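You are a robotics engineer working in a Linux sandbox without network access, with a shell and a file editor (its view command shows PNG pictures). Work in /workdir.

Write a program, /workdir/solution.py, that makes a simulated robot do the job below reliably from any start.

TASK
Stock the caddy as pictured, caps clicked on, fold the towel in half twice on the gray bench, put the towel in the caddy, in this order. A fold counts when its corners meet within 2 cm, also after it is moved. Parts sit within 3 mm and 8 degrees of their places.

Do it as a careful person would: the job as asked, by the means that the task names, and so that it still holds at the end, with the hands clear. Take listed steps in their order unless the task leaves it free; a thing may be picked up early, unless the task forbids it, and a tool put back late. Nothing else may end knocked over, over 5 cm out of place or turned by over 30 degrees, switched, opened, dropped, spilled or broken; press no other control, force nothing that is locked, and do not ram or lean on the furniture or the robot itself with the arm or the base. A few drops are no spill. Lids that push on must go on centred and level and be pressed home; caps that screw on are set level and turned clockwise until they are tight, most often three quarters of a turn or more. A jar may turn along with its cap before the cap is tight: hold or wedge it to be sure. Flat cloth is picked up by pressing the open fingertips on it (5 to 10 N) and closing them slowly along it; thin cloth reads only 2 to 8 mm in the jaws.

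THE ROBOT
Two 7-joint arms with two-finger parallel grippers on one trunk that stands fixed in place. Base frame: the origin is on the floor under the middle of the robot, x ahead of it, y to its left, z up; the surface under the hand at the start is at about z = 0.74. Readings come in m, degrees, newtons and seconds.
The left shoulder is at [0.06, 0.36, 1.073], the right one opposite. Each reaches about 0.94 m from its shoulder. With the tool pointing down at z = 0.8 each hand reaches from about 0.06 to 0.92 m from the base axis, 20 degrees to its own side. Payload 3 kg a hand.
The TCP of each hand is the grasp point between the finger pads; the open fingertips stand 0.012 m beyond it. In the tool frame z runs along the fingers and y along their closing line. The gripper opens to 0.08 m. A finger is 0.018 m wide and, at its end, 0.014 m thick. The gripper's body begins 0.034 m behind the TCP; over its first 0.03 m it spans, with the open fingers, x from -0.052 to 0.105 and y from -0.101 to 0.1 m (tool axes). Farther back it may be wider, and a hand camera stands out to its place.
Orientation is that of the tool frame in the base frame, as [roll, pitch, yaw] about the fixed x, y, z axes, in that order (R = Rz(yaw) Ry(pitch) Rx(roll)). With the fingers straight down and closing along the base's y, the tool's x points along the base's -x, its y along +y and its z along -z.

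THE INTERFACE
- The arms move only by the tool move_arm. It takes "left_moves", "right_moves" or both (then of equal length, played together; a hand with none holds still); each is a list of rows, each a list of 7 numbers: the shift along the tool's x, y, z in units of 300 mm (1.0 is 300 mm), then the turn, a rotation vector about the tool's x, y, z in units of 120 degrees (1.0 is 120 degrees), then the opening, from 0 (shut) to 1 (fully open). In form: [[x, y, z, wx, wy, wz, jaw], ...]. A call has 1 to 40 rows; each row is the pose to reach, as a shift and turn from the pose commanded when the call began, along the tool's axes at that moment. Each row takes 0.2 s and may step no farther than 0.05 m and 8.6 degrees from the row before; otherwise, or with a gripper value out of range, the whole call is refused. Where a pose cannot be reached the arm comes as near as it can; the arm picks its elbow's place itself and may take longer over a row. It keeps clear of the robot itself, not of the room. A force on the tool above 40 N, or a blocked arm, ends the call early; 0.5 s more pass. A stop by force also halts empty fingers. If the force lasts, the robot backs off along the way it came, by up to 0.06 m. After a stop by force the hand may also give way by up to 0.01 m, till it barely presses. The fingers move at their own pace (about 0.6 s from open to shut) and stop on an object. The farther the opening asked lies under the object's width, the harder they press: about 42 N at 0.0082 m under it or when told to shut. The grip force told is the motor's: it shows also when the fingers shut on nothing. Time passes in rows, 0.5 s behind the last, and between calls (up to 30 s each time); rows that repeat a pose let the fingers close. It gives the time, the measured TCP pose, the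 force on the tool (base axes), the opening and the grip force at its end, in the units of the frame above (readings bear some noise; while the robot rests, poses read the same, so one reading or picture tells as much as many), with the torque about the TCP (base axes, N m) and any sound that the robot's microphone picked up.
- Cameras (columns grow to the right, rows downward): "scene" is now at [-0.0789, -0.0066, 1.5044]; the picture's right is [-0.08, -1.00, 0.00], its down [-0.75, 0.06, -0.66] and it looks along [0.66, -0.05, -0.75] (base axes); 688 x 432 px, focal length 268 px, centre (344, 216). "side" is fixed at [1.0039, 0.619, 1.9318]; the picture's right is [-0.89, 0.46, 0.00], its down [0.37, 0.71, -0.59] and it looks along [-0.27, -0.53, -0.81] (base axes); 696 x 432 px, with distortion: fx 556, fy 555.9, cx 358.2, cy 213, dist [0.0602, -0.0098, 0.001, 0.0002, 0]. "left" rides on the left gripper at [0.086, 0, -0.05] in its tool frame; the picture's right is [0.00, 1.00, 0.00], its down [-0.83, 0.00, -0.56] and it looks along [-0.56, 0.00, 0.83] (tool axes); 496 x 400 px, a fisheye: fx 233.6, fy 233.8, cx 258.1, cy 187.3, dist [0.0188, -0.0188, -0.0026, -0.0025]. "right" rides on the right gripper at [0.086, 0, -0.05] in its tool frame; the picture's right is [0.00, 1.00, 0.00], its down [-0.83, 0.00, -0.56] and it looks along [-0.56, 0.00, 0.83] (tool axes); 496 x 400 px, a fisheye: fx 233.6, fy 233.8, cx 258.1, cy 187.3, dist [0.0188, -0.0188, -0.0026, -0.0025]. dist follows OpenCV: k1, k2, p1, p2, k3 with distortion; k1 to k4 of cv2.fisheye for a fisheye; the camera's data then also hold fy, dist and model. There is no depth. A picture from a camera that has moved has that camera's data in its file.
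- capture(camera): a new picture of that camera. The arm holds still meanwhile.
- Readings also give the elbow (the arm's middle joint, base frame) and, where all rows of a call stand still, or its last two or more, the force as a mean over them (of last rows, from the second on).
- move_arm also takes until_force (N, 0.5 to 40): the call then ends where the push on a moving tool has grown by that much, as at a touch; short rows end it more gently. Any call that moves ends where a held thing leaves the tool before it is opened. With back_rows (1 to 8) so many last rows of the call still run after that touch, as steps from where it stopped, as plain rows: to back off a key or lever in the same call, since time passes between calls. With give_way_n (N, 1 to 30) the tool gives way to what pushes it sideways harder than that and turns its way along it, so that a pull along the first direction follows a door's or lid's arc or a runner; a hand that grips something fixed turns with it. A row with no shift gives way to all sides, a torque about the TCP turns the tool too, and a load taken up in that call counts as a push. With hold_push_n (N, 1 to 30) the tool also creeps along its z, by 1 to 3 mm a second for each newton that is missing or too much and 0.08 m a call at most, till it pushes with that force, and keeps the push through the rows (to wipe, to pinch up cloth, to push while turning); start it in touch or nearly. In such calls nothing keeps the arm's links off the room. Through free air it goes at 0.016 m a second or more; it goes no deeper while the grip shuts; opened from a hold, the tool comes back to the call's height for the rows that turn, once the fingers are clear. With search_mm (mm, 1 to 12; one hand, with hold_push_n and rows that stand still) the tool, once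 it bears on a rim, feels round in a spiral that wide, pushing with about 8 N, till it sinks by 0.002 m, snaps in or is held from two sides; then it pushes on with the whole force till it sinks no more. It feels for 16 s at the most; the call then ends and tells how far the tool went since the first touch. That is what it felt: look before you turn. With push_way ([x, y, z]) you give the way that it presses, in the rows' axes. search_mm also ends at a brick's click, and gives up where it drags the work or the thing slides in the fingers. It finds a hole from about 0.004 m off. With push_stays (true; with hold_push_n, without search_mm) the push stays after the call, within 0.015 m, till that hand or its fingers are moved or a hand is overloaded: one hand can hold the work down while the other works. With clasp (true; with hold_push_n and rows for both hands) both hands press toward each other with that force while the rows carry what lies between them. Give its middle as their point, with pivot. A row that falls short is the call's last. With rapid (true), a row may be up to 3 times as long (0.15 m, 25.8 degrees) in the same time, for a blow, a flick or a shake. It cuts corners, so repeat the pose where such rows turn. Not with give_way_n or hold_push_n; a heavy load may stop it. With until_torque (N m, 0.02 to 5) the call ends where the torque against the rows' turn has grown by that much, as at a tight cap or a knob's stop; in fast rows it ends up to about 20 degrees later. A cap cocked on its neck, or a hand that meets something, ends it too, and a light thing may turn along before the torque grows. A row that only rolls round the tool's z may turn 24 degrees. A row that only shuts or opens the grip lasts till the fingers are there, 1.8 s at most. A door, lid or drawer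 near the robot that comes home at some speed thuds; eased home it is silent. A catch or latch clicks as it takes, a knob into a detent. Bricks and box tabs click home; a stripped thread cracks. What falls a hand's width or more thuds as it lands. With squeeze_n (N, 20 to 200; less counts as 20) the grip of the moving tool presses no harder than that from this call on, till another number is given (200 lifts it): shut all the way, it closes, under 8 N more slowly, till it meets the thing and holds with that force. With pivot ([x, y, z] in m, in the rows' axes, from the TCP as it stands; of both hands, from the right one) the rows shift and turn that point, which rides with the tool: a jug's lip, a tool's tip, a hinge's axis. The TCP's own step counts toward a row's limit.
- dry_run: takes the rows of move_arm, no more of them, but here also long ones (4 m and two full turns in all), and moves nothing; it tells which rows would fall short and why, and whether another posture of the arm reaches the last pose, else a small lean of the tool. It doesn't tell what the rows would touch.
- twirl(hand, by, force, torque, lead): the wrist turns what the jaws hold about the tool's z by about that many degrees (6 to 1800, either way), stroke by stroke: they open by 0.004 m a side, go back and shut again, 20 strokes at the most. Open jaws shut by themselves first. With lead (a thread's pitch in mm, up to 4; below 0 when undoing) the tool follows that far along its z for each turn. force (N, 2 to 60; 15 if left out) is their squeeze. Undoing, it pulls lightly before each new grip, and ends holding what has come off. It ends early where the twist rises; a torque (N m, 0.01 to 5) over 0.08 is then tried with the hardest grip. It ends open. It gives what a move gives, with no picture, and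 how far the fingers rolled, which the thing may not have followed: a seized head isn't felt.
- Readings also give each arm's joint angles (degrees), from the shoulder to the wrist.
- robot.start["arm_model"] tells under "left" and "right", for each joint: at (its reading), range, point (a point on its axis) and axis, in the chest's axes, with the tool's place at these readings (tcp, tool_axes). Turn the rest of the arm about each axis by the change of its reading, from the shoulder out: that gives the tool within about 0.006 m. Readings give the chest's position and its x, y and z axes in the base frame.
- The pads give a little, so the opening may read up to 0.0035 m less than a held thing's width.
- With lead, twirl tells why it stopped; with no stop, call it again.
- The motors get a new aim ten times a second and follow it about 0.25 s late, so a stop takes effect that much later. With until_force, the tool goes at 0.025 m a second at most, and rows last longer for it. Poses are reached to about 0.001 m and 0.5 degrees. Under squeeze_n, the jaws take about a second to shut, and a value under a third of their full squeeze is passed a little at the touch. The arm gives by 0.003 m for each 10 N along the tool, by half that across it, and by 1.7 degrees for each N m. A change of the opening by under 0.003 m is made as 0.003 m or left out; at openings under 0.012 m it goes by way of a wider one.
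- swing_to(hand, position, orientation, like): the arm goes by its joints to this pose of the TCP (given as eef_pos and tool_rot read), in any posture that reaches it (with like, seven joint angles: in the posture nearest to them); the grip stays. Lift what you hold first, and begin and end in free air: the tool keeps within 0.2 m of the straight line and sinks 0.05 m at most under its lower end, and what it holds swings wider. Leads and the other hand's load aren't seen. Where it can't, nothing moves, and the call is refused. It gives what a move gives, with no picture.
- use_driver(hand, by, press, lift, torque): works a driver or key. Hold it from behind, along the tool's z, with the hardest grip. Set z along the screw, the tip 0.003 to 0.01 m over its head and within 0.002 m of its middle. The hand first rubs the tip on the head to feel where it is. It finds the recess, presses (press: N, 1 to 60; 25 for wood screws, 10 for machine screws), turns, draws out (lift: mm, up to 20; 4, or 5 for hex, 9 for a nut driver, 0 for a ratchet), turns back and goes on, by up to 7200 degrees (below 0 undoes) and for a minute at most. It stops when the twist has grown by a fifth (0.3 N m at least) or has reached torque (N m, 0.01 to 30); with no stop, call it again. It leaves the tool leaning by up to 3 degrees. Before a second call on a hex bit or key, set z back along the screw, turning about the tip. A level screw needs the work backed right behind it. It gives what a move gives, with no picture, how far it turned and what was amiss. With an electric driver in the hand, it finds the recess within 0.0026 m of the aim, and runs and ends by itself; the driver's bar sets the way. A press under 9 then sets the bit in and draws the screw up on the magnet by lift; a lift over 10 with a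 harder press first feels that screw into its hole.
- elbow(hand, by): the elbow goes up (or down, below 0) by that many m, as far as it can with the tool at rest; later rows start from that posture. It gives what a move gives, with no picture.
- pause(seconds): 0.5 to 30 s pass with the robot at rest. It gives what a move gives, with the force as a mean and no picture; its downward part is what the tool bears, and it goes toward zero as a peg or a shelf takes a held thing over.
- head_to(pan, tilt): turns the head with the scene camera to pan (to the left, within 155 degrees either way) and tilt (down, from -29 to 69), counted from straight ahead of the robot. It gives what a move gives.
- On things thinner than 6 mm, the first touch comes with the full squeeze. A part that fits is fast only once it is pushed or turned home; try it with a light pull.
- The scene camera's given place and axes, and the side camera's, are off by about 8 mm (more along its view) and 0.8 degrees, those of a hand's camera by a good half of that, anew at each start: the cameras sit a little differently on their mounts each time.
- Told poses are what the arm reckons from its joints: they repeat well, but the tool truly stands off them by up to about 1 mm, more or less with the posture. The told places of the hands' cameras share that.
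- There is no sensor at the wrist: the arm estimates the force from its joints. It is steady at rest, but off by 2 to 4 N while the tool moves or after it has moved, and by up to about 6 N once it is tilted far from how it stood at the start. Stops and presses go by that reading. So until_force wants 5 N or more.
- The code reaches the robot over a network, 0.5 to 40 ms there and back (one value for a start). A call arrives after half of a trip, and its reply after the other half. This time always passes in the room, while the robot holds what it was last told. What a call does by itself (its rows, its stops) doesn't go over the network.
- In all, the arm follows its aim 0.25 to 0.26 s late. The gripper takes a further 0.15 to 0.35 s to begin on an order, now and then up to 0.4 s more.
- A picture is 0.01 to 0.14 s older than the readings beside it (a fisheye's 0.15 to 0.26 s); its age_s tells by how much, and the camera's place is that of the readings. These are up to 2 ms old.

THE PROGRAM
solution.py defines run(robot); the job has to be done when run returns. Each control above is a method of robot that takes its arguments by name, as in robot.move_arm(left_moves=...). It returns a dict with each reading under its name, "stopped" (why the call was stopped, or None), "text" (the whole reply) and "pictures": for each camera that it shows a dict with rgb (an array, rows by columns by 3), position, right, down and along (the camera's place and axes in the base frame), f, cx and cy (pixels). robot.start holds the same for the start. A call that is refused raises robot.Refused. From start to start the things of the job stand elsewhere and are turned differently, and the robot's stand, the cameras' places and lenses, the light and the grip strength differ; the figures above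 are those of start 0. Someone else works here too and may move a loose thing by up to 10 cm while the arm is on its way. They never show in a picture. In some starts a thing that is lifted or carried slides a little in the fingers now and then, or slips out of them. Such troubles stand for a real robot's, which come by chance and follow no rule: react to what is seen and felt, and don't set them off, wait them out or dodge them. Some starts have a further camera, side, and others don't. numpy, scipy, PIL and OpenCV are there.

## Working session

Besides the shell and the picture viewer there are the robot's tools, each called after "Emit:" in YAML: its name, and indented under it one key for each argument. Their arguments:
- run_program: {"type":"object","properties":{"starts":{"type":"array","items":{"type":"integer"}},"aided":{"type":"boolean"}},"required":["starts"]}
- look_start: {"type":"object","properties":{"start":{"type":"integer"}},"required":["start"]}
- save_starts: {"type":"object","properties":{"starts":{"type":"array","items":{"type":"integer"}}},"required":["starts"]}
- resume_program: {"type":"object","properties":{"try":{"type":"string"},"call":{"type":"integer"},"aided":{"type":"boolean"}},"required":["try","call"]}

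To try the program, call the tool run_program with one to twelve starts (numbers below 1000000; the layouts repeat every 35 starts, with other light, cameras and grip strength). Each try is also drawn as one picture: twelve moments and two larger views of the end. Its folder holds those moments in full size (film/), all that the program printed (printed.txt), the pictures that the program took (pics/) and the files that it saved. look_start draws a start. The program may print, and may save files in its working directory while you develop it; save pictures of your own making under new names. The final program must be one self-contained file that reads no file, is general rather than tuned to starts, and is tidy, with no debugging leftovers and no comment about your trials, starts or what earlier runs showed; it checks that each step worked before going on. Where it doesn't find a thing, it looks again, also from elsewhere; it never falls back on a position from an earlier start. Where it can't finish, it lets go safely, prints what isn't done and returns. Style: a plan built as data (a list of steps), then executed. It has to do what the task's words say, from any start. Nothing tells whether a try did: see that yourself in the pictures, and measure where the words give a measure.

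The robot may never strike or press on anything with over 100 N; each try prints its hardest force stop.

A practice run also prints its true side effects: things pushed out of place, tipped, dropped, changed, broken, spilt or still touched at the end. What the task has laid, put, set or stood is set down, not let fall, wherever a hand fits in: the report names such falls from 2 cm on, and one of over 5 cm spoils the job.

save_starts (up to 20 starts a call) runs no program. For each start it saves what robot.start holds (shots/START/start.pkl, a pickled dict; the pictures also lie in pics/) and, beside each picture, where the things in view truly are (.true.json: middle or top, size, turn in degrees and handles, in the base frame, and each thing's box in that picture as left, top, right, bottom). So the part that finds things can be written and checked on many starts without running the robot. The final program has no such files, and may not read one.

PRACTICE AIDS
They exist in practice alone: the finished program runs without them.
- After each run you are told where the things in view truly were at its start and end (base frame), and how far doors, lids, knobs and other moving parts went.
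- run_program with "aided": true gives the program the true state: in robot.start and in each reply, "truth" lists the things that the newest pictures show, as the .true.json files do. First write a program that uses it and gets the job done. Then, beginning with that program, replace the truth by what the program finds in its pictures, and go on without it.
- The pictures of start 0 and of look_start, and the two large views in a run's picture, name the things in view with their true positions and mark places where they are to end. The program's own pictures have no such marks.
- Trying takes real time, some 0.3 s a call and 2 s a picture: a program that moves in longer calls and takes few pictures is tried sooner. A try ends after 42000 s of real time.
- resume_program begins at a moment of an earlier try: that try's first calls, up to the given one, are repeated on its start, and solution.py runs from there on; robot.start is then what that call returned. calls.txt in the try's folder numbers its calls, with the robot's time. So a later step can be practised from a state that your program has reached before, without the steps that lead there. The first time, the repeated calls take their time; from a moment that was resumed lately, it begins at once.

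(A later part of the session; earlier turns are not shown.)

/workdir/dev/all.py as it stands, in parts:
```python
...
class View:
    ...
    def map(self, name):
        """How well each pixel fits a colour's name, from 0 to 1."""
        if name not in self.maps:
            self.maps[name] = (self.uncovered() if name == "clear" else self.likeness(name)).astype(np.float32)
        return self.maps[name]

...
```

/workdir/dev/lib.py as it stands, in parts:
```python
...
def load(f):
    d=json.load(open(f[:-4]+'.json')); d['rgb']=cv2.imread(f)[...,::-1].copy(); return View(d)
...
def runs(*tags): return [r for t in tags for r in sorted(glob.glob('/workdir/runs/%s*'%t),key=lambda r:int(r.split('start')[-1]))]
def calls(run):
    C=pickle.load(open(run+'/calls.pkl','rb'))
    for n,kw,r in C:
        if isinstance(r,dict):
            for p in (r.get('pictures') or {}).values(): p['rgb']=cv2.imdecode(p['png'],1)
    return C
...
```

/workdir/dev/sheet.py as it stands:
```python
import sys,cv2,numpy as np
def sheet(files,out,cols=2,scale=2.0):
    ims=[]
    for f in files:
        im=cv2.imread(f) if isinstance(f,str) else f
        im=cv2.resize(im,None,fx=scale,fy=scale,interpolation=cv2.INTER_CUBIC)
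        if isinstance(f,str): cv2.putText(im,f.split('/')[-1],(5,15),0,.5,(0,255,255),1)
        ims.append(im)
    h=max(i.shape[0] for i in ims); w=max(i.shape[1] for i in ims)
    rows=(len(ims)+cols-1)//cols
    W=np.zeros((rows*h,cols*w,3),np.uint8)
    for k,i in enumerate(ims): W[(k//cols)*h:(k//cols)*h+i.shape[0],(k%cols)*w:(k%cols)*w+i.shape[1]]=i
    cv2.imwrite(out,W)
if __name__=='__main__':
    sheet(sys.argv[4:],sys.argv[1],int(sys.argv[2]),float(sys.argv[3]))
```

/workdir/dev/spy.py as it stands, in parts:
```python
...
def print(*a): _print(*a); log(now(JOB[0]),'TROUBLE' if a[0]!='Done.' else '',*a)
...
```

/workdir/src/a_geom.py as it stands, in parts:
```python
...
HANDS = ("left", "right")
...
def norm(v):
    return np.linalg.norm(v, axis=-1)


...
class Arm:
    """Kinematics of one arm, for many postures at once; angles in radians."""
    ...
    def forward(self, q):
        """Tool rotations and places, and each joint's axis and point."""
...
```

Emit:
run_program:
  starts: [8,18,30,32,7,9,21,1,19,29]
  aided: true

```text
start 8: the program ran to its end; ended at 733 s after 399 calls; force stops 1, the hardest at 48 N; side effects: ck towel is still touched; picture: runs/051_start8/film.png
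truly, at the start (base frame, m): polish bottle middle [0.58, 0.21, 0.758], turned 78.0 degrees; cleaner bottle middle [0.448, 0.199, 0.795], turned 134.0 degrees; red buffing block middle [0.399, 0.144, 0.782], turned -96.0 degrees; blue buffing block middle [0.599, 0.135, 0.76], turned 23.0 degrees; black bottle cap middle [0.308, 0.129, 0.76], turned 24.0 degrees; black bottle cap middle [0.353, 0.243, 0.748], turned -16.0 degrees; towel middle [0.467, -0.17, 0.741], its own corners [[0.293, 0.009, 0.741], [0.292, -0.333, 0.741], [0.633, -0.343, 0.741], [0.634, 0.001, 0.741]], 100% lying open; gray bench top [0.647, -0.17, 0.74], turned 90.0 degrees; caddy top [0.481, -0.5, 0.746], turned -90.0 degrees; caddy middle [0.452, -0.5, 0.752], turned -90.0 degrees; care goods board middle [0.418, 0.155, 0.746], turned -82.0 degrees; towel tub middle [0.723, 0.293, 0.77], turned -99.0 degrees; care kit leaflet middle [0.81, -0.101, 0.873], turned -72.0 degrees
truly, at the end (base frame, m): polish bottle middle [0.324, -0.408, 0.789], turned -94.0 degrees; cleaner bottle middle [0.323, -0.467, 0.789], turned -89.0 degrees; red buffing block middle [0.324, -0.527, 0.776], turned -90.0 degrees; blue buffing block middle [0.323, -0.585, 0.776], turned -90.0 degrees; black bottle cap middle [0.324, -0.408, 0.83], turned -123.0 degrees; black bottle cap middle [0.323, -0.467, 0.83], turned -136.0 degrees; towel middle [0.44, -0.092, 0.744], its own corners [[0.601, -0.129, 0.741], [0.315, -0.211, 0.741], [0.314, -0.222, 0.742], [0.59, -0.128, 0.743]], 49% lying open; gray bench top [0.647, -0.17, 0.74], turned 90.0 degrees; caddy top [0.476, -0.497, 0.746], turned -90.0 degrees; care goods board middle [0.416, 0.159, 0.746], turned -81.0 degrees; care kit leaflet middle [0.81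, -0.101, 0.873], turned -72.0 degrees; towel tub middle [0.723, 0.293, 0.77], turned -99.0 degrees
stock the cleaner bottle: the cleaner bottle is not in its seat
fold it in half again: row 1 steps farther than a row can; nothing moved
fold it in half again: the right hand does not feel the towel
fold it in half again: row 1 steps farther than a row can; nothing moved
fold it in half again: stopped in row 2 (left hand): the arm was blocked (arm near the other arm); the commanded pose is now the measured one
Not done: fold it in half again, slide it next to the caddy, draw it into the caddy, lay it flat in the bay

start 18: the program ran to its end; ended at 756 s after 404 calls; force stops 1, the hardest at 48 N; side effects: none; picture: runs/051_start18/film.png
truly, at the start (base frame, m): polish bottle middle [0.623, 0.257, 0.758], turned -90.0 degrees; cleaner bottle middle [0.372, 0.037, 0.759], turned -179.0 degrees; red buffing block middle [0.459, 0.216, 0.782], turned 16.0 degrees; blue buffing block middle [0.432, 0.277, 0.782], turned 131.0 degrees; black bottle cap middle [0.29, 0.211, 0.753], turned 88.0 degrees; black bottle cap middle [0.505, 0.168, 0.76], turned 138.0 degrees; towel middle [0.467, -0.12, 0.741], its own corners [[0.293, 0.059, 0.741], [0.292, -0.283, 0.741], [0.633, -0.293, 0.741], [0.634, 0.051, 0.741]], 100% lying open; gray bench top [0.647, -0.12, 0.74], turned 90.0 degrees; caddy top [0.481, -0.45, 0.746], turned -90.0 degrees; caddy middle [0.452, -0.45, 0.752], turned -90.0 degrees; care goods board middle [0.427, 0.2, 0.746], turned -90.0 degrees; care kit leaflet middle [0.834, -0.194, 0.873], turned -97.0 degrees; towel tub middle [0.653, 0.407, 0.77], turned -87.0 degrees
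truly, at the end (base frame, m): polish bottle middle [0.33, -0.362, 0.789], turned -81.0 degrees; cleaner bottle middle [0.329, -0.42, 0.789], turned -99.0 degrees; red buffing block middle [0.33, -0.479, 0.776], turned -90.0 degrees; blue buffing block middle [0.329, -0.538, 0.776], turned 90.0 degrees; black bottle cap middle [0.329, -0.42, 0.83], turned 112.0 degrees; black bottle cap middle [0.33, -0.362, 0.83], turned -143.0 degrees; towel middle [0.447, -0.05, 0.743], its own corners [[0.634, -0.077, 0.741], [0.312, -0.171, 0.741], [0.31, -0.179, 0.743], [0.625, -0.071, 0.746]], 53% lying open; gray bench top [0.647, -0.12, 0.74], turned 90.0 degrees; caddy top [0.481, -0.45, 0.746], turned -90.0 degrees; care goods board middle [0.427, 0.2, 0.746], turned -90.0 degrees; care kit leaflet middle [0.834, -0.194, 0.873], turned -97.0 degrees; towel tub middle [0.653, 0.407, 0.77], turned -87.0 degrees
cap the cleaner bottle: the second cap does not go in
fold it in half again: row 1 steps farther than a row can; nothing moved
fold it in half again: row 1 steps farther than a row can; nothing moved
fold it in half again: row 1 steps farther than a row can; nothing moved
fold it in half again: the right hand does not feel the towel
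Not done: fold it in half again, slide it next to the caddy, draw it into the caddy, lay it flat in the bay

start 30: the program ran to its end; ended at 593 s after 323 calls; force stops 0; side effects: none; picture: runs/051_start30/film.png
truly, at the start (base frame, m): polish bottle middle [0.417, 0.251, 0.795], turned 153.0 degrees; cleaner bottle middle [0.603, 0.097, 0.759], turned 4.0 degrees; red buffing block middle [0.533, 0.208, 0.782], turned 168.0 degrees; blue buffing block middle [0.55, 0.32, 0.782], turned -158.0 degrees; black bottle cap middle [0.411, 0.142, 0.748], turned 169.0 degrees; black bottle cap middle [0.399, 0.344, 0.748], turned -92.0 degrees; towel middle [0.517, -0.071, 0.741], its own corners [[0.343, 0.109, 0.741], [0.341, -0.235, 0.741], [0.683, -0.243, 0.741], [0.683, 0.1, 0.741]], 100% lying open; gray bench top [0.697, -0.07, 0.74], turned 90.0 degrees; caddy top [0.531, -0.4, 0.746], turned -90.0 degrees; care goods board middle [0.485, 0.253, 0.746], turned -89.0 degrees; caddy middle [0.502, -0.4, 0.752], turned -90.0 degrees; towel tub middle [0.684, 0.446, 0.77], turned -100.0 degrees; care kit leaflet middle [0.846, -0.159, 0.873], turned -71.0 degrees
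truly, at the end (base frame, m): polish bottle middle [0.379, -0.312, 0.789], turned -93.0 degrees; cleaner bottle middle [0.379, -0.37, 0.789], turned -91.0 degrees; red buffing block middle [0.379, -0.43, 0.776], turned 90.0 degrees; blue buffing block middle [0.379, -0.488, 0.776], turned -90.0 degrees; black bottle cap middle [0.379, -0.312, 0.83], turned 23.0 degrees; black bottle cap middle [0.379, -0.37, 0.83], turned -172.0 degrees; towel middle [0.448, 0.009, 0.742], its own corners [[0.641, 0.048, 0.741], [0.362, -0.152, 0.741], [0.356, -0.158, 0.742], [0.634, 0.044, 0.743]], 54% lying open; gray bench top [0.697, -0.07, 0.74], turned 90.0 degrees; caddy top [0.531, -0.4, 0.746], turned -90.0 degrees; care goods board middle [0.475, 0.27, 0.746], turned -89.0 degrees; care kit leaflet middle [0.846, -0.159, 0.873], turned -71.0 degrees; towel tub middle [0.684, 0.446, 0.77], turned -100.0 degrees
fold it in half again: the right hand does not feel the towel
fold it in half again: stopped in row 5 (left hand): the arm was blocked (arm near the other arm); the commanded pose is now the measured one
fold it in half again: the right hand does not feel the towel
fold it in half again: the right hand does not feel the towel
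Not done: fold it in half again, slide it next to the caddy, draw it into the caddy, lay it flat in the bay

start 32: the program ran to its end; ended at 528 s after 299 calls; force stops 0; side effects: none; picture: runs/051_start32/film.png
truly, at the start (base frame, m): polish bottle middle [0.428, 0.132, 0.795], turned 167.0 degrees; cleaner bottle middle [0.586, 0.048, 0.758], turned -104.0 degrees; red buffing block middle [0.44, 0.239, 0.76], turned -104.0 degrees; blue buffing block middle [0.359, 0.14, 0.782], turned -153.0 degrees; black bottle cap middle [0.301, 0.176, 0.754], turned -78.0 degrees; black bottle cap middle [0.459, 0.005, 0.754], turned 8.0 degrees; towel middle [0.467, -0.22, 0.741], its own corners [[0.293, -0.041, 0.741], [0.292, -0.383, 0.741], [0.633, -0.393, 0.741], [0.634, -0.049, 0.741]], 100% lying open; gray bench top [0.647, -0.22, 0.74], turned 90.0 degrees; caddy top [0.481, -0.55, 0.746], turned -90.0 degrees; caddy middle [0.452, -0.55, 0.752], turned -90.0 degrees; towel tub middle [0.71, 0.244, 0.77], turned -114.0 degrees; care goods board middle [0.419, 0.109, 0.746], turned -104.0 degrees
truly, at the end (base frame, m): polish bottle middle [0.329, -0.462, 0.789], turned -92.0 degrees; cleaner bottle middle [0.329, -0.521, 0.789], turned -89.0 degrees; red buffing block middle [0.328, -0.58, 0.776], turned -90.0 degrees; blue buffing block middle [0.33, -0.639, 0.776], turned -90.0 degrees; black bottle cap middle [0.329, -0.521, 0.83], turned 68.0 degrees; black bottle cap middle [0.329, -0.462, 0.83], turned -85.0 degrees; towel middle [0.467, -0.284, 0.756], its own corners [[0.47, -0.123, 0.741], [0.37, -0.345, 0.741], [0.389, -0.384, 0.741], [0.548, -0.173, 0.741]], 32% lying open; gray bench top [0.647, -0.22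, 0.74], turned 90.0 degrees; caddy top [0.481, -0.55, 0.746], turned -90.0 degrees; caddy middle [0.452, -0.55, 0.752], turned -90.0 degrees; care kit leaflet middle [0.826, -0.329, 0.873], turned -104.0 degrees; care goods board middle [0.419, 0.109, 0.746], turned -104.0 degrees
fold the towel in half: row 1 steps farther than a row can; nothing moved
fold the towel in half: the towel does not lie flat
fold the towel in half: the towel does not lie flat
fold the towel in half: the towel does not lie flat
Not done: fold the towel in half, fold it in half again, slide it next to the caddy, draw it into the caddy, lay it flat in the bay

start 7: the program ran to its end; ended at 741 s after 421 calls; force stops 0; side effects: none; picture: runs/051_start7/film.png
truly, at the start (base frame, m): polish bottle middle [0.765, 0.229, 0.758], turned -84.0 degrees; cleaner bottle middle [0.506, 0.042, 0.759], turned -174.0 degrees; red buffing block middle [0.547, 0.278, 0.782], turned -12.0 degrees; blue buffing block middle [0.693, 0.15, 0.782], turned 30.0 degrees; black bottle cap middle [0.529, 0.202, 0.76], turned 133.0 degrees; black bottle cap middle [0.478, 0.324, 0.748], turned 108.0 degrees; towel middle [0.617, -0.121, 0.741], its own corners [[0.443, 0.059, 0.741], [0.442, -0.283, 0.741], [0.783, -0.293, 0.741], [0.784, 0.05, 0.741]], 100% lying open; gray bench top [0.797, -0.12, 0.74], turned 90.0 degrees; caddy top [0.631, -0.45, 0.746], turned -90.0 degrees; care goods board middle [0.583, 0.205, 0.746], turned -84.0 degrees; caddy middle [0.602, -0.45, 0.752], turned -90.0 degrees
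truly, at the end (base frame, m): polish bottle middle [0.482, -0.363, 0.789], turned -90.0 degrees; cleaner bottle middle [0.48, -0.42, 0.789], turned -92.0 degrees; red buffing block middle [0.48, -0.481, 0.776], turned 89.0 degrees; blue buffing block middle [0.479, -0.539, 0.776], turned 89.0 degrees; black bottle cap middle [0.482, -0.363, 0.83], turned 81.0 degrees; black bottle cap middle [0.48, -0.42, 0.83], turned 149.0 degrees; towel middle [0.582, -0.102, 0.741], its own corners [[0.385, 0.035, 0.741], [0.456, -0.3, 0.741], [0.786, -0.218, 0.741], [0.671, 0.104, 0.741]], 98% lying open; gray bench top [0.797, -0.12, 0.74], turned 90.0 degrees; caddy top [0.632, -0.452, 0.746], turned -91.0 degrees; care goods board middle [0.583, 0.205, 0.746], turned -84.0 degrees; caddy middle [0.603, -0.452, 0.752], turned -91.0 degrees
stock the polish bottle: the polish bottle is not in the grip
stock the polish bottle: the polish bottle is not in the grip
fold the towel in half: the towel does not lie flat
fold the towel in half: the towel does not lie flat
fold the towel in half: the towel does not lie flat
fold the towel in half: the towel does not lie flat
Not done: fold the towel in half, fold it in half again, slide it next to the caddy, draw it into the caddy, lay it flat in the bay

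start 9: the program ran to its end; ended at 777 s after 434 calls; force stops 0; side effects: none; picture: runs/051_start9/film.png
truly, at the start (base frame, m): polish bottle middle [0.606, -0.011, 0.759], turned -1.0 degrees; cleaner bottle middle [0.711, 0.123, 0.758], turned -91.0 degrees; red buffing block middle [0.507, 0.228, 0.782], turned -15.0 degrees; blue buffing block middle [0.506, 0.13, 0.782], turned 61.0 degrees; black bottle cap middle [0.408, 0.203, 0.76], turned -133.0 degrees; black bottle cap middle [0.463, 0.026, 0.748], turned 7.0 degrees; towel middle [0.567, -0.17, 0.741], its own corners [[0.393, 0.009, 0.741], [0.392, -0.333, 0.741], [0.733, -0.343, 0.741], [0.734, 0.001, 0.741]], 100% lying open; gray bench top [0.747, -0.17, 0.74], turned 90.0 degrees; caddy top [0.581, -0.5, 0.746], turned -90.0 degrees; care goods board middle [0.527, 0.15, 0.746], turned -90.0 degrees; caddy middle [0.552, -0.5, 0.752], turned -90.0 degrees; towel tub middle [0.723, 0.331, 0.77], turned -84.0 degrees
truly, at the end (base frame, m): polish bottle middle [0.428, -0.412, 0.789], turned -95.0 degrees; cleaner bottle middle [0.43, -0.471, 0.789], turned -90.0 degrees; red buffing block middle [0.429, -0.53, 0.776], turned -90.0 degrees; blue buffing block middle [0.429, -0.589, 0.776], turned 90.0 degrees; black bottle cap middle [0.43, -0.471, 0.83], turned -135.0 degrees; black bottle cap middle [0.428, -0.412, 0.83], turned -135.0 degrees; towel middle [0.43, -0.152, 0.746], its own corners [[0.4, -0.257, 0.752], [0.407, -0.256, 0.741], [0.4, -0.265, 0.742], [0.391, -0.261, 0.746]], 28% lying open; gray bench top [0.747, -0.17, 0.74], turned 90.0 degrees; caddy top [0.581, -0.5, 0.746], turned -90.0 degrees; caddy middle [0.552, -0.5, 0.752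], turned -90.0 degrees
cap the polish bottle: the first cap is not in the grip
slide it next to the caddy: the caddy is not in sight
slide it next to the caddy: the caddy is not in sight
slide it next to the caddy: the caddy is not in sight
slide it next to the caddy: the caddy is not in sight
Not done: slide it next to the caddy, draw it into the caddy, lay it flat in the bay

start 21: the program ran to its end; ended at 625 s after 375 calls; force stops 1, the hardest at 55 N; side effects: none; picture: runs/051_start21/film.png
truly, at the start (base frame, m): polish bottle middle [0.456, 0.285, 0.795], turned -171.0 degrees; cleaner bottle middle [0.526, 0.227, 0.795], turned -155.0 degrees; red buffing block middle [0.635, 0.286, 0.752], turned 112.0 degrees; blue buffing block middle [0.41, 0.26, 0.782], turned 111.0 degrees; black bottle cap middle [0.555, 0.343, 0.76], turned 122.0 degrees; black bottle cap middle [0.38, 0.314, 0.76], turned 120.0 degrees; towel middle [0.517, -0.071, 0.741], its own corners [[0.343, 0.109, 0.741], [0.342, -0.233, 0.741], [0.683, -0.243, 0.741], [0.684, 0.1, 0.741]], 100% lying open; gray bench top [0.697, -0.07, 0.74], turned 90.0 degrees; caddy top [0.531, -0.4, 0.746], turned -90.0 degrees; care goods board middle [0.472, 0.258, 0.746], turned -81.0 degrees; caddy middle [0.502, -0.4, 0.752], turned -90.0 degrees; towel tub middle [0.767, 0.415, 0.77], turned -107.0 degrees; care kit leaflet middle [0.855, -0.105, 0.873], turned -97.0 degrees
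truly, at the end (base frame, m): polish bottle middle [0.373, -0.319, 0.789], turned -87.0 degrees; cleaner bottle middle [0.374, -0.377, 0.789], turned -90.0 degrees; red buffing block middle [0.376, -0.437, 0.776], turned -87.0 degrees; blue buffing block middle [0.41, 0.26, 0.782], turned 112.0 degrees; black bottle cap middle [0.373, -0.319, 0.83], turned -58.0 degrees; black bottle cap middle [0.374, -0.377, 0.83], turned 69.0 degrees; towel middle [0.517, -0.07, 0.741], its own corners [[0.343, 0.109, 0.741], [0.342, -0.233, 0.741], [0.683, -0.243, 0.741], [0.684, 0.101, 0.741]], 100% lying open; gray bench top [0.697, -0.07, 0.74], turned 90.0 degrees; caddy top [0.527, -0.402, 0.746], turned -88.0 degrees; caddy middle [0.498, -0.403, 0.752], turned -88.0 degrees; care goods board middle [0.472, 0.258, 0.746], turned -81.0 degrees
cap the cleaner bottle: the second cap does not go in
stock the red block: the red block is not in its seat
stock the red block: the red block is not in sight
stock the red block: the red block is not in sight
stock the red block: the red block is not in sight
Not done: stock the red block, stock the blue block, look at the towel, fold the towel in half, fold it in half again, slide it next to the caddy, draw it into the caddy, lay it flat in the bay

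start 1: the program ran to its end; ended at 695 s after 379 calls; force stops 0; side effects: none; picture: runs/051_start1/film.png
truly, at the start (base frame, m): polish bottle middle [0.592, 0.138, 0.795], turned 46.0 degrees; cleaner bottle middle [0.669, 0.043, 0.758], turned 89.0 degrees; red buffing block middle [0.495, -0.033, 0.753], turned -175.0 degrees; blue buffing block middle [0.418, -0.041, 0.754], turned -171.0 degrees; black bottle cap middle [0.343, 0.1, 0.748], turned 22.0 degrees; black bottle cap middle [0.503, 0.06, 0.76], turned 71.0 degrees; towel middle [0.517, -0.221, 0.741], its own corners [[0.344, -0.043, 0.741], [0.342, -0.383, 0.741], [0.683, -0.393, 0.741], [0.684, -0.049, 0.741]], 100% lying open; gray bench top [0.697, -0.22, 0.74], turned 90.0 degrees; caddy top [0.531, -0.55, 0.746], turned -90.0 degrees; care goods board middle [0.477, 0.1, 0.746], turned -90.0 degrees; caddy middle [0.502, -0.55, 0.752], turned -90.0 degrees; towel tub middle [0.65, 0.283, 0.77], turned -81.0 degrees
truly, at the end (base frame, m): polish bottle middle [0.379, -0.462, 0.789], turned -89.0 degrees; cleaner bottle middle [0.38, -0.52, 0.789], turned -92.0 degrees; red buffing block middle [0.379, -0.579, 0.776], turned 90.0 degrees; blue buffing block middle [0.38, -0.637, 0.776], turned -90.0 degrees; black bottle cap middle [0.38, -0.52, 0.83], turned -110.0 degrees; black bottle cap middle [0.379, -0.462, 0.83], turned -57.0 degrees; towel middle [0.393, -0.169, 0.745], its own corners [[0.343, -0.269, 0.751], [0.354, -0.269, 0.741], [0.346, -0.276, 0.742], [0.335, -0.266, 0.745]], 28% lying open; gray bench top [0.697, -0.22, 0.74], turned 90.0 degrees; caddy top [0.531, -0.55, 0.746], turned -90.0 degrees; caddy middle [0.502, -0.55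, 0.752], turned -90.0 degrees
fold it in half again: the right hand does not feel the towel
slide it next to the caddy: the caddy is not in sight
slide it next to the caddy: the caddy is not in sight
slide it next to the caddy: the caddy is not in sight
slide it next to the caddy: the caddy is not in sight
Not done: slide it next to the caddy, draw it into the caddy, lay it flat in the bay

start 19: the program ran to its end; ended at 641 s after 346 calls; force stops 0; side effects: none; picture: runs/051_start19/film.png
truly, at the start (base frame, m): polish bottle middle [0.458, 0.134, 0.795], turned 104.0 degrees; cleaner bottle middle [0.646, 0.091, 0.795], turned 28.0 degrees; red buffing block middle [0.539, 0.216, 0.752], turned -174.0 degrees; blue buffing block middle [0.566, 0.066, 0.782], turned -96.0 degrees; black bottle cap middle [0.412, 0.087, 0.76], turned 22.0 degrees; black bottle cap middle [0.451, 0.054, 0.76], turned 113.0 degrees; towel middle [0.567, -0.22, 0.741], its own corners [[0.393, -0.041, 0.741], [0.392, -0.383, 0.741], [0.733, -0.393, 0.741], [0.734, -0.049, 0.741]], 100% lying open; gray bench top [0.747, -0.22, 0.74], turned 90.0 degrees; caddy top [0.581, -0.55, 0.746], turned -90.0 degrees; care goods board middle [0.525, 0.078, 0.746], turned -71.0 degrees; caddy middle [0.552, -0.55, 0.752], turned -90.0 degrees; towel tub middle [0.746, 0.298, 0.77], turned -98.0 degrees
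truly, at the end (base frame, m): polish bottle middle [0.43, -0.462, 0.789], turned -86.0 degrees; cleaner bottle middle [0.429, -0.521, 0.789], turned -90.0 degrees; red buffing block middle [0.429, -0.581, 0.776], turned 90.0 degrees; blue buffing block middle [0.43, -0.639, 0.776], turned -90.0 degrees; black bottle cap middle [0.429, -0.521, 0.83], turned -3.0 degrees; black bottle cap middle [0.43, -0.462, 0.83], turned 13.0 degrees; towel middle [0.513, -0.154, 0.744], its own corners [[0.68, -0.192, 0.741], [0.392, -0.275, 0.741], [0.385, -0.283, 0.742], [0.679, -0.195, 0.744]], 49% lying open; gray bench top [0.747, -0.22, 0.74], turned 90.0 degrees; caddy top [0.581, -0.55, 0.746], turned -90.0 degrees; care goods board middle [0.525, 0.078, 0.746], turned -71.0 degrees
cap the cleaner bottle: the second cap is not in the grip
fold it in half again: the right hand does not feel the towel
fold it in half again: stopped in row 2 (left hand): the arm was blocked (arm near the other arm); the commanded pose is now the measured one
fold it in half again: stopped in row 1 (left hand): the arm was blocked (arm near the other arm); the commanded pose is now the measured one
fold it in half again: the towel does not lie folded in half
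Not done: fold it in half again, slide it next to the caddy, draw it into the caddy, lay it flat in the bay

start 29: the program ran to its end; ended at 744 s after 420 calls; force stops 0; side effects: none; picture: runs/051_start29/film.png
truly, at the start (base frame, m): polish bottle middle [0.689, 0.29, 0.795], turned -119.0 degrees; cleaner bottle middle [0.53, 0.093, 0.759], turned 3.0 degrees; red buffing block middle [0.797, 0.329, 0.76], turned -94.0 degrees; blue buffing block middle [0.531, 0.269, 0.782], turned -130.0 degrees; black bottle cap middle [0.529, 0.323, 0.76], turned -172.0 degrees; black bottle cap middle [0.68, 0.19, 0.76], turned -102.0 degrees; towel middle [0.667, -0.07, 0.741], its own corners [[0.493, 0.109, 0.741], [0.492, -0.233, 0.741], [0.833, -0.243, 0.741], [0.834, 0.101, 0.741]], 100% lying open; gray bench top [0.847, -0.07, 0.74], turned 90.0 degrees; caddy top [0.681, -0.4, 0.746], turned -90.0 degrees; care goods board middle [0.63, 0.262, 0.746], turned -86.0 degrees; caddy middle [0.652, -0.4, 0.752], turned -90.0 degrees
truly, at the end (base frame, m): polish bottle middle [0.533, -0.314, 0.789], turned -91.0 degrees; cleaner bottle middle [0.531, -0.372, 0.789], turned -91.0 degrees; red buffing block middle [0.53, -0.432, 0.776], turned -92.0 degrees; blue buffing block middle [0.528, -0.49, 0.776], turned -91.0 degrees; black bottle cap middle [0.531, -0.372, 0.83], turned 160.0 degrees; black bottle cap middle [0.533, -0.314, 0.83], turned 150.0 degrees; towel middle [0.591, -0.011, 0.742], its own corners [[0.785, 0.012, 0.741], [0.488, -0.159, 0.741], [0.484, -0.169, 0.743], [0.78, 0.006, 0.743]], 54% lying open; gray bench top [0.847, -0.07, 0.74], turned 90.0 degrees; caddy top [0.682, -0.405, 0.746], turned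 -91.0 degrees; care goods board middle [0.627, 0.272, 0.746], turned -86.0 degrees; care kit leaflet middle [1.022, -0.18, 0.873], turned -108.0 degrees; towel tub middle [0.921, 0.402, 0.77], turned -108.0 degrees
stock the cleaner bottle: the cleaner bottle is not in the grip
fold it in half again: the right hand does not feel the towel
fold it in half again: the right hand does not feel the towel
fold it in half again: the right hand does not feel the towel
fold it in half again: the right hand does not feel the towel
Not done: fold it in half again, slide it next to the caddy, draw it into the caddy, lay it flat in the bay
```

```bash
cd /workdir; for s in 29 19 1 32; do echo == $s; sed -n '/  towel \[/,$p' runs/051_start$s/log.txt | grep -v "TOUCH; $" | head -11 | cut -c1-210; grep "^R " runs/051_start$s/log.txt | cut -c1-400; done; grep "^R " runs/051_start9/log.txt
```

```text
== 29
#343 t586   towel [340.0, 341.2, 340.1, 337.8] misfit 11 dir -1 0,1 -1,1 -0,-2 1,-1
#362 t634   towel [348.3, 165.9, 335.5, 163.1] misfit 13 dir 30 0,1 -2,-1
  #368 t649 move_arm right hand out of reach, approached as far as the arm can: row 7 (row 7: the arm would meet the other arm; short by 0.004 m and 0.0 degrees)
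#368 t649 TROUBLE fold it in half again: the right hand does not feel the towel
  #369 t650 move_arm left hand out of reach, approached as far as the arm can: row 3 (row 3: the arm would meet the other arm; short by 0.011 m and 0.0 degrees)
#377 t666   towel [346.5, 165.1, 333.5, 163.6] misfit 13 dir 30 1,2 -3,-1
  #383 t679 move_arm right hand out of reach, approached as far as the arm can: row 9 (row 9: the arm would meet the other arm; short by 0.004 m and 0.0 degrees)
#383 t679 TROUBLE fold it in half again: the right hand does not feel the towel
  #384 t680 move_arm left hand out of reach, approached as far as the arm can: row 3 (row 3: the arm would meet the other arm; short by 0.015 m and 0.0 degrees)
#392 t696   towel [347.6, 165.1, 334.3, 162.8] misfit 13 dir 30 -0,2 -3,-1
  #398 t710 move_arm right hand out of reach, approached as far as the arm can: row 9 (row 9: the arm would meet the other arm; short by 0.004 m and 0.0 degrees)
R 29 strip[-70.0, 40.0]@30 f1[-7,3 -8,7]
== 19
#266 t451   towel [341.0, 341.8, 340.3, 340.4] misfit 10 dir -2 0,2 1,2 0,0 0,0
#285 t500   towel [349.6, 166.7, 347.5, 171.6] misfit 13 dir 15 1,1 -2,2
  #289 t509 move_arm right hand out of reach, approached as far as the arm can: row 5 (row 5: the arm would meet the other arm; short by 0.016 m and 0.0 degrees)
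  #291 t522 move_arm right hand out of reach, approached as far as the arm can: row 31 (row 31: the arm would meet the other arm; short by 0.004 m and 0.0 degrees)
#291 t522 TROUBLE fold it in half again: the right hand does not feel the towel
  #292 t522 move_arm left hand out of reach, approached as far as the arm can: row 2 (row 2: the arm would meet the other arm; short by 0.015 m and 0.0 degrees)
#300 t539   towel [348.0, 165.3, 347.0, 170.7] misfit 13 dir 15 2,1 -3,2
  #304 t548 move_arm right hand out of reach, approached as far as the arm can: row 4 (row 4: the arm would meet the other arm; short by 0.01 m and 0.0 degrees)
  #309 t570 move_arm stopped in row 2 (left hand): the arm was blocked (arm near the other arm)
#309 t570 TROUBLE fold it in half again: stopped in row 2 (left hand): the arm was blocked (arm near the other arm); the commanded pose is now the measured one
  #312 t574 move_arm left hand out of reach, approached as far as the arm can: row 1 (row 1: the arm would meet the other arm; short by 0.006 m and 0.0 degrees)
R 19 strip[-20.0, 80.0]@15 f1[-9,1 -11,4] pinch[b2,4 w5.9,3.4] pinch[b-1,-0 w3.6,4.1]
== 1
#255 t435   towel [339.5, 341.0, 339.6, 340.6] misfit 11 dir -2 -0,2 -1,2 0,-1 1,0
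#274 t486   towel [351.1, 165.7, 350.8, 171.6] misfit 14 dir 20 1,2 -1,2
  #278 t494 move_arm right hand out of reach, approached as far as the arm can: row 4 (row 4: the arm would meet the other arm; short by 0.007 m and 0.0 degrees)
  #280 t509 move_arm right hand out of reach, approached as far as the arm can: row 31 (row 31: the arm would meet the other arm; short by 0.004 m and 0.0 degrees)
  #281 t510 move_arm right hand out of reach, approached as far as the arm can: row 1 (row 1: the arm would meet the other arm; short by 0.022 m and 0.0 degrees)
#281 t510 TROUBLE fold it in half again: the right hand does not feel the towel
  #282 t510 move_arm left hand out of reach, approached as far as the arm can: row 1 (row 1: the arm would meet the other arm; short by 0.023 m and 0.0 degrees)
#290 t527   towel [349.1, 164.5, 349.8, 169.7] misfit 13 dir 20 2,3 -2,2
  #300 t556 move_arm right hand out of reach, approached as far as the arm can: row 9 (row 9: the arm would meet the robot's body; short by 0.029 m and 0.0 degrees)
  #301 t557 move_arm right hand out of reach, approached as far as the arm can: row 1 (row 1: the arm would meet the robot's body; short by 0.035 m and 0.0 degrees)
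#315 t592   towel [162.9, 179.0, 167.7, 168.5] misfit 11 dir 19 1,3
R 1 strip[-40.0, 60.0]@20 f1[-10,3 -12,3] pinch[b3,2 w4.0,4.6] held[b-3,2 w3.7,3.9] open[b-4,2 -4,-5 -4,-11 -10,4 z20,22 M26] swept[b-4,2 -7,-4 -17,-9 -10,4 z14,5 M20] iron[-9,-4 -17,-9 -10,4 z12,5 M20] iron[-10,-4 -17,-9 -10,4 z11,5 M20] flap[-10,-4 -17,-9 -10,4 z10,4 M20]
== 32
#260 t451   towel [338.5, 341.4, 341.1, 340.1] misfit 11 dir -1 1,2 -1,2 1,-1 1,-0
  #269 t478 move_arm left hand out of reach, approached as far as the arm can: row 5 (row 5: joint 1 at its end (1 is at the shoulder); short by 0.011 m and 3.0 degrees)
  #270 t479 move_arm left hand out of reach, approached as far as the arm can: row 1 (row 1: joint 1 at its end (1 is at the shoulder); short by 0.012 m and 5.0 degrees)
  #271 REFUSED move_arm row 1 steps farther than a row can; nothing moved
#271 t479 TROUBLE fold the towel in half: row 1 steps farther than a row can; nothing moved
#287 t509   towel [91.9, 284.2, 138.4, 249.2] misfit 116 dir -15 2,2 19,18
#287 t509 TROUBLE fold the towel in half: the towel does not lie flat
#293 t518   towel [93.5, 284.7, 138.2, 244.8] misfit 117 dir -15 0,6 19,18
#293 t518 TROUBLE fold the towel in half: the towel does not lie flat
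#299 t528   towel [99.0, 282.1, 137.8, 241.9] misfit 114 dir -15 -2,10 19,17
#299 t528 TROUBLE fold the towel in half: the towel does not lie flat
R 32 strip[0.0, 60.0]@15
R 9 strip[-70.0, 60.0]@30 f1[-9,4 -11,3] pinch[b6,3 w8.9,3.3] held[b-5,1 w7.3,3.2] open[b-4,3 -1,-3 -16,-4 -11,4 z18,5 M21] swept[b-4,3 -4,-3 -16,-5 -11,4 z14,6 M18] iron[-4,-3 -16,-5 -11,4 z13,6 M18] iron[-6,-4 -16,-5 -11,4 z12,6 M18] flap[-7,-3 -16,-4 -11,4 z11,5 M17]
```

```bash
cd /workdir; cat > dev/jt.py <<'E'
import sys,pickle,glob,numpy as np
for a in sys.argv[1:]:
    tag,st,nos=a.split('/'); C=pickle.load(open(glob.glob('/workdir/runs/%s*start%s'%(tag,st))[0]+'/calls.pkl','rb'))
    for i in map(int,nos.split(',')):
        r=C[i][2]
        if isinstance(r,dict) and 'left_elbow' in r: print(st,i,*['%s %s tcp%s el%s'%(h[0],str(np.round(r[h+'_joint angles']).astype(int).tolist()).replace(' ',''),str(np.round(r[h+'_eef_pos'],2).tolist()).replace(' ',''),str(np.round(r[h+'_elbow'],2).tolist()).replace(' ','')) for h in('left','right')])
E
python dev/jt.py 049/3/39,45,57,61,62 049/21/39,57,61,62 051/29/344,352,363,366,368 051/19/267,286,289,291 051/1/256,275,278,280,300 051/32/261,264,267,268,269
```

```text
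3 39 l [31,50,2,84,-3,46,-56] tcp[0.66,-0.03,0.8] el[0.31,0.21,1.21] r [-9,35,14,114,-14,33,-75] tcp[0.66,-0.3,0.8] el[0.31,-0.38,1.29]
3 45 l [21,69,24,46,-9,36,-116] tcp[0.8,-0.13,0.93] el[0.35,0.21,1.12] r [9,8,4,136,-60,39,27] tcp[0.58,-0.29,0.93] el[0.18,-0.33,1.38]
3 57 l [17,54,12,88,6,25,-37] tcp[0.72,0.01,0.77] el[0.34,0.26,1.19] r [9,75,29,47,-32,67,-93] tcp[0.78,-0.06,0.77] el[0.37,-0.27,1.09]
3 61 l [62,45,-12,110,-6,9,6] tcp[0.49,-0.15,0.77] el[0.2,0.12,1.24] r [-25,35,31,134,-58,13,-70] tcp[0.55,-0.23,0.77] el[0.3,-0.42,1.29]
3 62 l [56,32,0,114,-3,16,4] tcp[0.43,-0.2,0.86] el[0.19,0.16,1.3] r [-53,14,61,148,-27,28,-95] tcp[0.49,-0.27,0.86] el[0.19,-0.41,1.37]
21 39 l [58,29,-23,128,24,27,-74] tcp[0.51,0.07,0.8] el[0.2,0.19,1.31] r [5,20,12,140,-12,20,-62] tcp[0.51,-0.2,0.8] el[0.24,-0.33,1.34]
21 57 l [36,41,-4,108,41,26,-82] tcp[0.6,0.01,0.77] el[0.28,0.21,1.26] r [-26,70,62,99,-69,62,-40] tcp[0.63,-0.08,0.77] el[0.37,-0.43,1.15]
21 61 l [47,31,20,143,48,-19,-66] tcp[0.33,-0.05,0.77] el[0.2,0.17,1.3] r [-46,48,64,153,-104,41,6] tcp[0.35,-0.14,0.77] el[0.29,-0.5,1.26]
21 62 l [65,9,6,152,40,1,-48] tcp[0.26,-0.06,0.86] el[0.11,0.24,1.37] r [28,-14,18,173,11,20,-66] tcp[0.28,-0.16,0.86] el[0.05,-0.34,1.4]
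29 344 l [28,38,-2,99,2,43,-66] tcp[0.66,0.07,0.84] el[0.29,0.24,1.27] r [-6,33,21,111,-18,39,-63] tcp[0.66,-0.2,0.84] el[0.3,-0.35,1.3]
29 352 l [9,50,26,80,4,24,-133] tcp[0.77,-0.05,0.93] el[0.34,0.28,1.22] r [12,8,17,133,-51,51,37] tcp[0.54,-0.18,0.93] el[0.18,-0.31,1.37]
29 363 l [14,23,7,118,23,29,-58] tcp[0.65,0.13,0.9] el[0.25,0.3,1.33] r [3,61,40,59,-37,74,-82] tcp[0.75,-0.04,0.9] el[0.36,-0.29,1.17]
29 366 l [-4,50,25,101,-11,21,-38] tcp[0.7,0.1,0.77] el[0.35,0.34,1.22] r [23,82,19,29,-19,73,-88] tcp[0.75,0.02,0.77] el[0.35,-0.21,1.04]
29 368 l [-3,52,24,101,-11,20,-38] tcp[0.7,0.1,0.76] el[0.36,0.34,1.21] r [25,83,12,28,-12,73,-90] tcp[0.75,0.02,0.76] el[0.35,-0.21,1.03]
19 267 l [68,43,-31,98,29,47,-67] tcp[0.56,-0.08,0.84] el[0.2,0.13,1.26] r [-73,52,72,131,-68,54,-45] tcp[0.56,-0.35,0.84] el[0.21,-0.59,1.25]
19 286 l [39,32,-7,104,30,37,-64] tcp[0.63,-0.03,0.9] el[0.25,0.22,1.3] r [-131,-38,139,101,28,56,-110] tcp[0.69,-0.21,0.9] el[0.26,-0.21,1.29]
19 289 l [13,52,24,88,-6,32,-43] tcp[0.67,-0.06,0.8] el[0.34,0.26,1.2] r [-146,-45,159,93,20,49,-101] tcp[0.71,-0.17,0.82] el[0.3,-0.23,1.24]
19 291 l [14,58,22,86,-7,29,-44] tcp[0.67,-0.06,0.76] el[0.35,0.26,1.18] r [-149,-50,164,92,19,44,-100] tcp[0.71,-0.17,0.76] el[0.32,-0.23,1.21]
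1 256 l [44,33,0,109,0,39,-46] tcp[0.51,-0.08,0.84] el[0.23,0.19,1.29] r [-78,42,73,141,-64,46,-45] tcp[0.51,-0.35,0.84] el[0.18,-0.57,1.29]
1 275 l [24,22,12,121,19,26,-52] tcp[0.56,-0.01,0.9] el[0.23,0.27,1.34] r [-121,-32,134,112,29,52,-113] tcp[0.64,-0.19,0.9] el[0.22,-0.2,1.31]
1 278 l [17,39,18,109,6,22,-44] tcp[0.61,-0.03,0.82] el[0.3,0.26,1.27] r [-138,-38,156,105,21,45,-104] tcp[0.66,-0.14,0.83] el[0.27,-0.21,1.28]
1 280 l [18,47,18,106,5,16,-45] tcp[0.6,-0.03,0.76] el[0.32,0.25,1.23] r [-136,-46,154,103,29,41,-108] tcp[0.65,-0.14,0.77] el[0.28,-0.19,1.24]
1 300 l [68,26,0,133,5,2,-6] tcp[0.28,-0.17,0.82] el[0.14,0.16,1.32] r [-23,7,29,171,-55,4,-50] tcp[0.32,-0.26,0.79] el[0.18,-0.37,1.38]
32 261 l [164,-67,-107,111,-74,67,-2] tcp[0.46,-0.08,0.84] el[0.37,0.37,1.17] r [-12,5,13,156,-3,20,-86] tcp[0.46,-0.35,0.84] el[0.17,-0.37,1.38]
32 264 l [164,-82,-108,108,-88,71,0] tcp[0.46,-0.08,0.76] el[0.39,0.37,1.09] r [-7,21,5,152,-14,7,-78] tcp[0.46,-0.35,0.76] el[0.25,-0.38,1.34]
32 267 l [164,-83,-108,108,-89,70,0] tcp[0.46,-0.08,0.75] el[0.39,0.37,1.08] r [-6,22,4,152,-14,6,-77] tcp[0.46,-0.35,0.75] el[0.26,-0.37,1.33]
32 268 l [160,-73,-91,110,-74,84,-2] tcp[0.46,-0.08,0.93] el[0.37,0.39,1.16] r [-12,-12,14,155,5,37,-92] tcp[0.46,-0.35,0.93] el[0.08,-0.34,1.4]
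32 269 l [164,-78,-91,100,-81,86,-27] tcp[0.53,-0.1,0.93] el[0.38,0.37,1.14] r [-14,-19,18,163,7,32,-69] tcp[0.43,-0.35,0.93] el[0.04,-0.33,1.4]
```

```bash
cd /workdir; cat > dev/t_meet2.py <<'E'
exec(open('/workdir/dev/lib.py').read())
import re
def skel(A,q):
    rot,pos,ax,pts=A.forward(np.radians([q])); z=rot[0,:,2]; p=pos[0]
    L=lambda a,b:np.linspace(a,b,25)
    return {'fore':L(pts[0,3],pts[0,4]),'wrist':L(pts[0,4],pts[0,6]),'flange':L(pts[0,6],p-.1*z)},(pts[0,6]-p)@z
for run in runs('049','051'):
    C=pickle.load(open(run+'/calls.pkl','rb'))
    A={h:Arm(C[0][2],h) for h in HANDS}; n0=0
    for i,(n,kw,r) in enumerate(C):
        if not isinstance(r,dict) or 'left_eef_pos' not in r: continue
        if norm(np.array(r['left_eef_pos'])-r['right_eef_pos'])>.13: continue
        m=re.search(r'(left|right) hand[^\n]*(other arm)',r['text'])
        if not m and 'hold_push_n' not in kw and r['right_eef_pos'][2]>.775: continue
        if not m and 'until_force' in kw: continue
        n0+=1
        if n0>4: break
        S=[skel(A[h],r[h+'_joint angles'])[0] for h in HANDS]
        D={a[:2]+'-'+b[:2]:spatial.distance.cdist(S[0][a],S[1][b]).min() for a in S[0] for b in S[1]}
        print(run[-11:],i,'MEET' if m else 'ok  ',' '.join('%s:%.0f'%(k,v*1000) for k,v in sorted(D.items(),key=lambda kv:kv[1])[:6]))
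print(skel(A['left'],r['left_joint angles'])[1] if 'left_eef_pos' in r else '')
E
python dev/t_meet2.py
```

```text
/049_start3 57 ok   fl-wr:127 wr-wr:127 fl-fl:127 wr-fl:127 wr-fo:185 fl-fo:185
/049_start3 60 ok   fl-fl:124 fl-wr:124 wr-fl:124 wr-wr:124 wr-fo:188 fl-fo:188
/049_start3 61 ok   fl-fl:126 fl-wr:126 wr-fl:126 wr-wr:126 wr-fo:206 fl-fo:206
049_start21 57 ok   fl-fl:129 fl-wr:129 wr-fl:129 wr-wr:129 fo-wr:216 fo-fl:218
049_start21 60 ok   fl-fl:125 fl-wr:125 wr-fl:125 wr-wr:125 fo-wr:213 fo-fl:214
049_start21 61 ok   fl-fl:127 fl-wr:127 wr-fl:127 wr-wr:127 fo-fl:231 fo-wr:231
/051_start1 278 MEET fl-wr:151 wr-wr:151 fl-fl:152 wr-fl:152 wr-fo:192 fl-fo:193
/051_start1 280 MEET fl-wr:152 wr-wr:152 fl-fl:153 wr-fl:153 wr-fo:191 fl-fo:193
/051_start1 281 MEET fl-wr:150 wr-wr:150 fl-fl:151 wr-fl:151 wr-fo:189 fl-fo:191
/051_start1 282 MEET fl-wr:151 wr-wr:151 fl-fl:152 wr-fl:152 wr-fo:190 fl-fo:191
/051_start8 330 MEET fl-fl:141 wr-fl:141 fl-wr:141 wr-wr:141 wr-fo:196 fl-fo:197
/051_start8 333 ok   fl-wr:135 wr-wr:135 fl-fl:135 wr-fl:135 fl-fo:187 wr-fo:187
/051_start8 334 MEET fl-fl:128 wr-fl:128 fl-wr:128 wr-wr:128 wr-fo:187 fl-fo:188
/051_start8 336 MEET fl-wr:127 wr-wr:127 fl-fl:128 wr-fl:128 fl-fo:175 wr-fo:175
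/051_start9 350 ok   wr-wr:128 wr-fl:128 fl-wr:128 fl-fl:128 wr-fo:201 fl-fo:201
/051_start9 353 ok   wr-wr:126 wr-fl:126 fl-wr:126 fl-fl:126 wr-fo:199 fl-fo:199
/051_start9 354 ok   wr-wr:127 wr-fl:127 fl-wr:127 fl-fl:127 wr-fo:226 fl-fo:226
/051_start9 355 ok   wr-wr:129 wr-fl:129 fl-wr:129 fl-fl:129 wr-fo:212 fl-fo:212
051_start18 335 MEET fl-wr:137 wr-wr:137 fl-fl:138 wr-fl:138 fl-fo:186 wr-fo:187
051_start18 338 ok   fl-wr:134 wr-wr:134 fl-fl:135 wr-fl:135 wr-fo:183 fl-fo:183
051_start18 339 MEET fl-fl:132 fl-wr:132 wr-fl:132 wr-wr:132 wr-fo:189 fl-fo:189
051_start18 341 MEET fl-wr:130 wr-wr:130 fl-fl:134 wr-fl:134 fl-fo:166 wr-fo:166
051_start19 289 MEET wr-wr:148 fl-wr:148 wr-fl:148 fl-fl:148 wr-fo:198 fl-fo:199
051_start19 291 MEET wr-wr:145 fl-wr:145 wr-fl:146 fl-fl:146 wr-fo:192 fl-fo:193
051_start19 292 MEET wr-wr:142 fl-wr:142 wr-fl:148 fl-fl:148 wr-fo:174 fl-fo:174
051_start19 304 MEET wr-wr:152 fl-wr:152 wr-fl:153 fl-fl:153 wr-fo:195 fl-fo:195
051_start29 366 ok   wr-wr:129 wr-fl:129 fl-wr:129 fl-fl:129 wr-fo:192 fl-fo:192
051_start29 368 MEET wr-wr:130 wr-fl:130 fl-wr:130 fl-fl:130 wr-fo:194 fl-fo:194
051_start29 369 MEET wr-wr:133 fl-wr:133 wr-fl:140 fl-fl:140 wr-fo:162 fl-fo:162
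051_start29 381 ok   wr-wr:127 wr-fl:127 fl-wr:127 fl-fl:127 wr-fo:187 fl-fo:187
051_start30 272 MEET wr-wr:139 fl-wr:139 wr-fl:139 fl-fl:139 wr-fo:192 fl-fo:192
051_start30 274 MEET wr-wr:137 fl-wr:137 wr-fl:138 fl-fl:138 wr-fo:186 fl-fo:187
051_start30 275 MEET wr-wr:138 fl-wr:138 wr-fl:139 fl-fl:139 wr-fo:188 fl-fo:188
051_start30 300 MEET wr-wr:137 fl-wr:137 wr-fl:138 fl-fl:138 wr-fo:187 fl-fo:187
```

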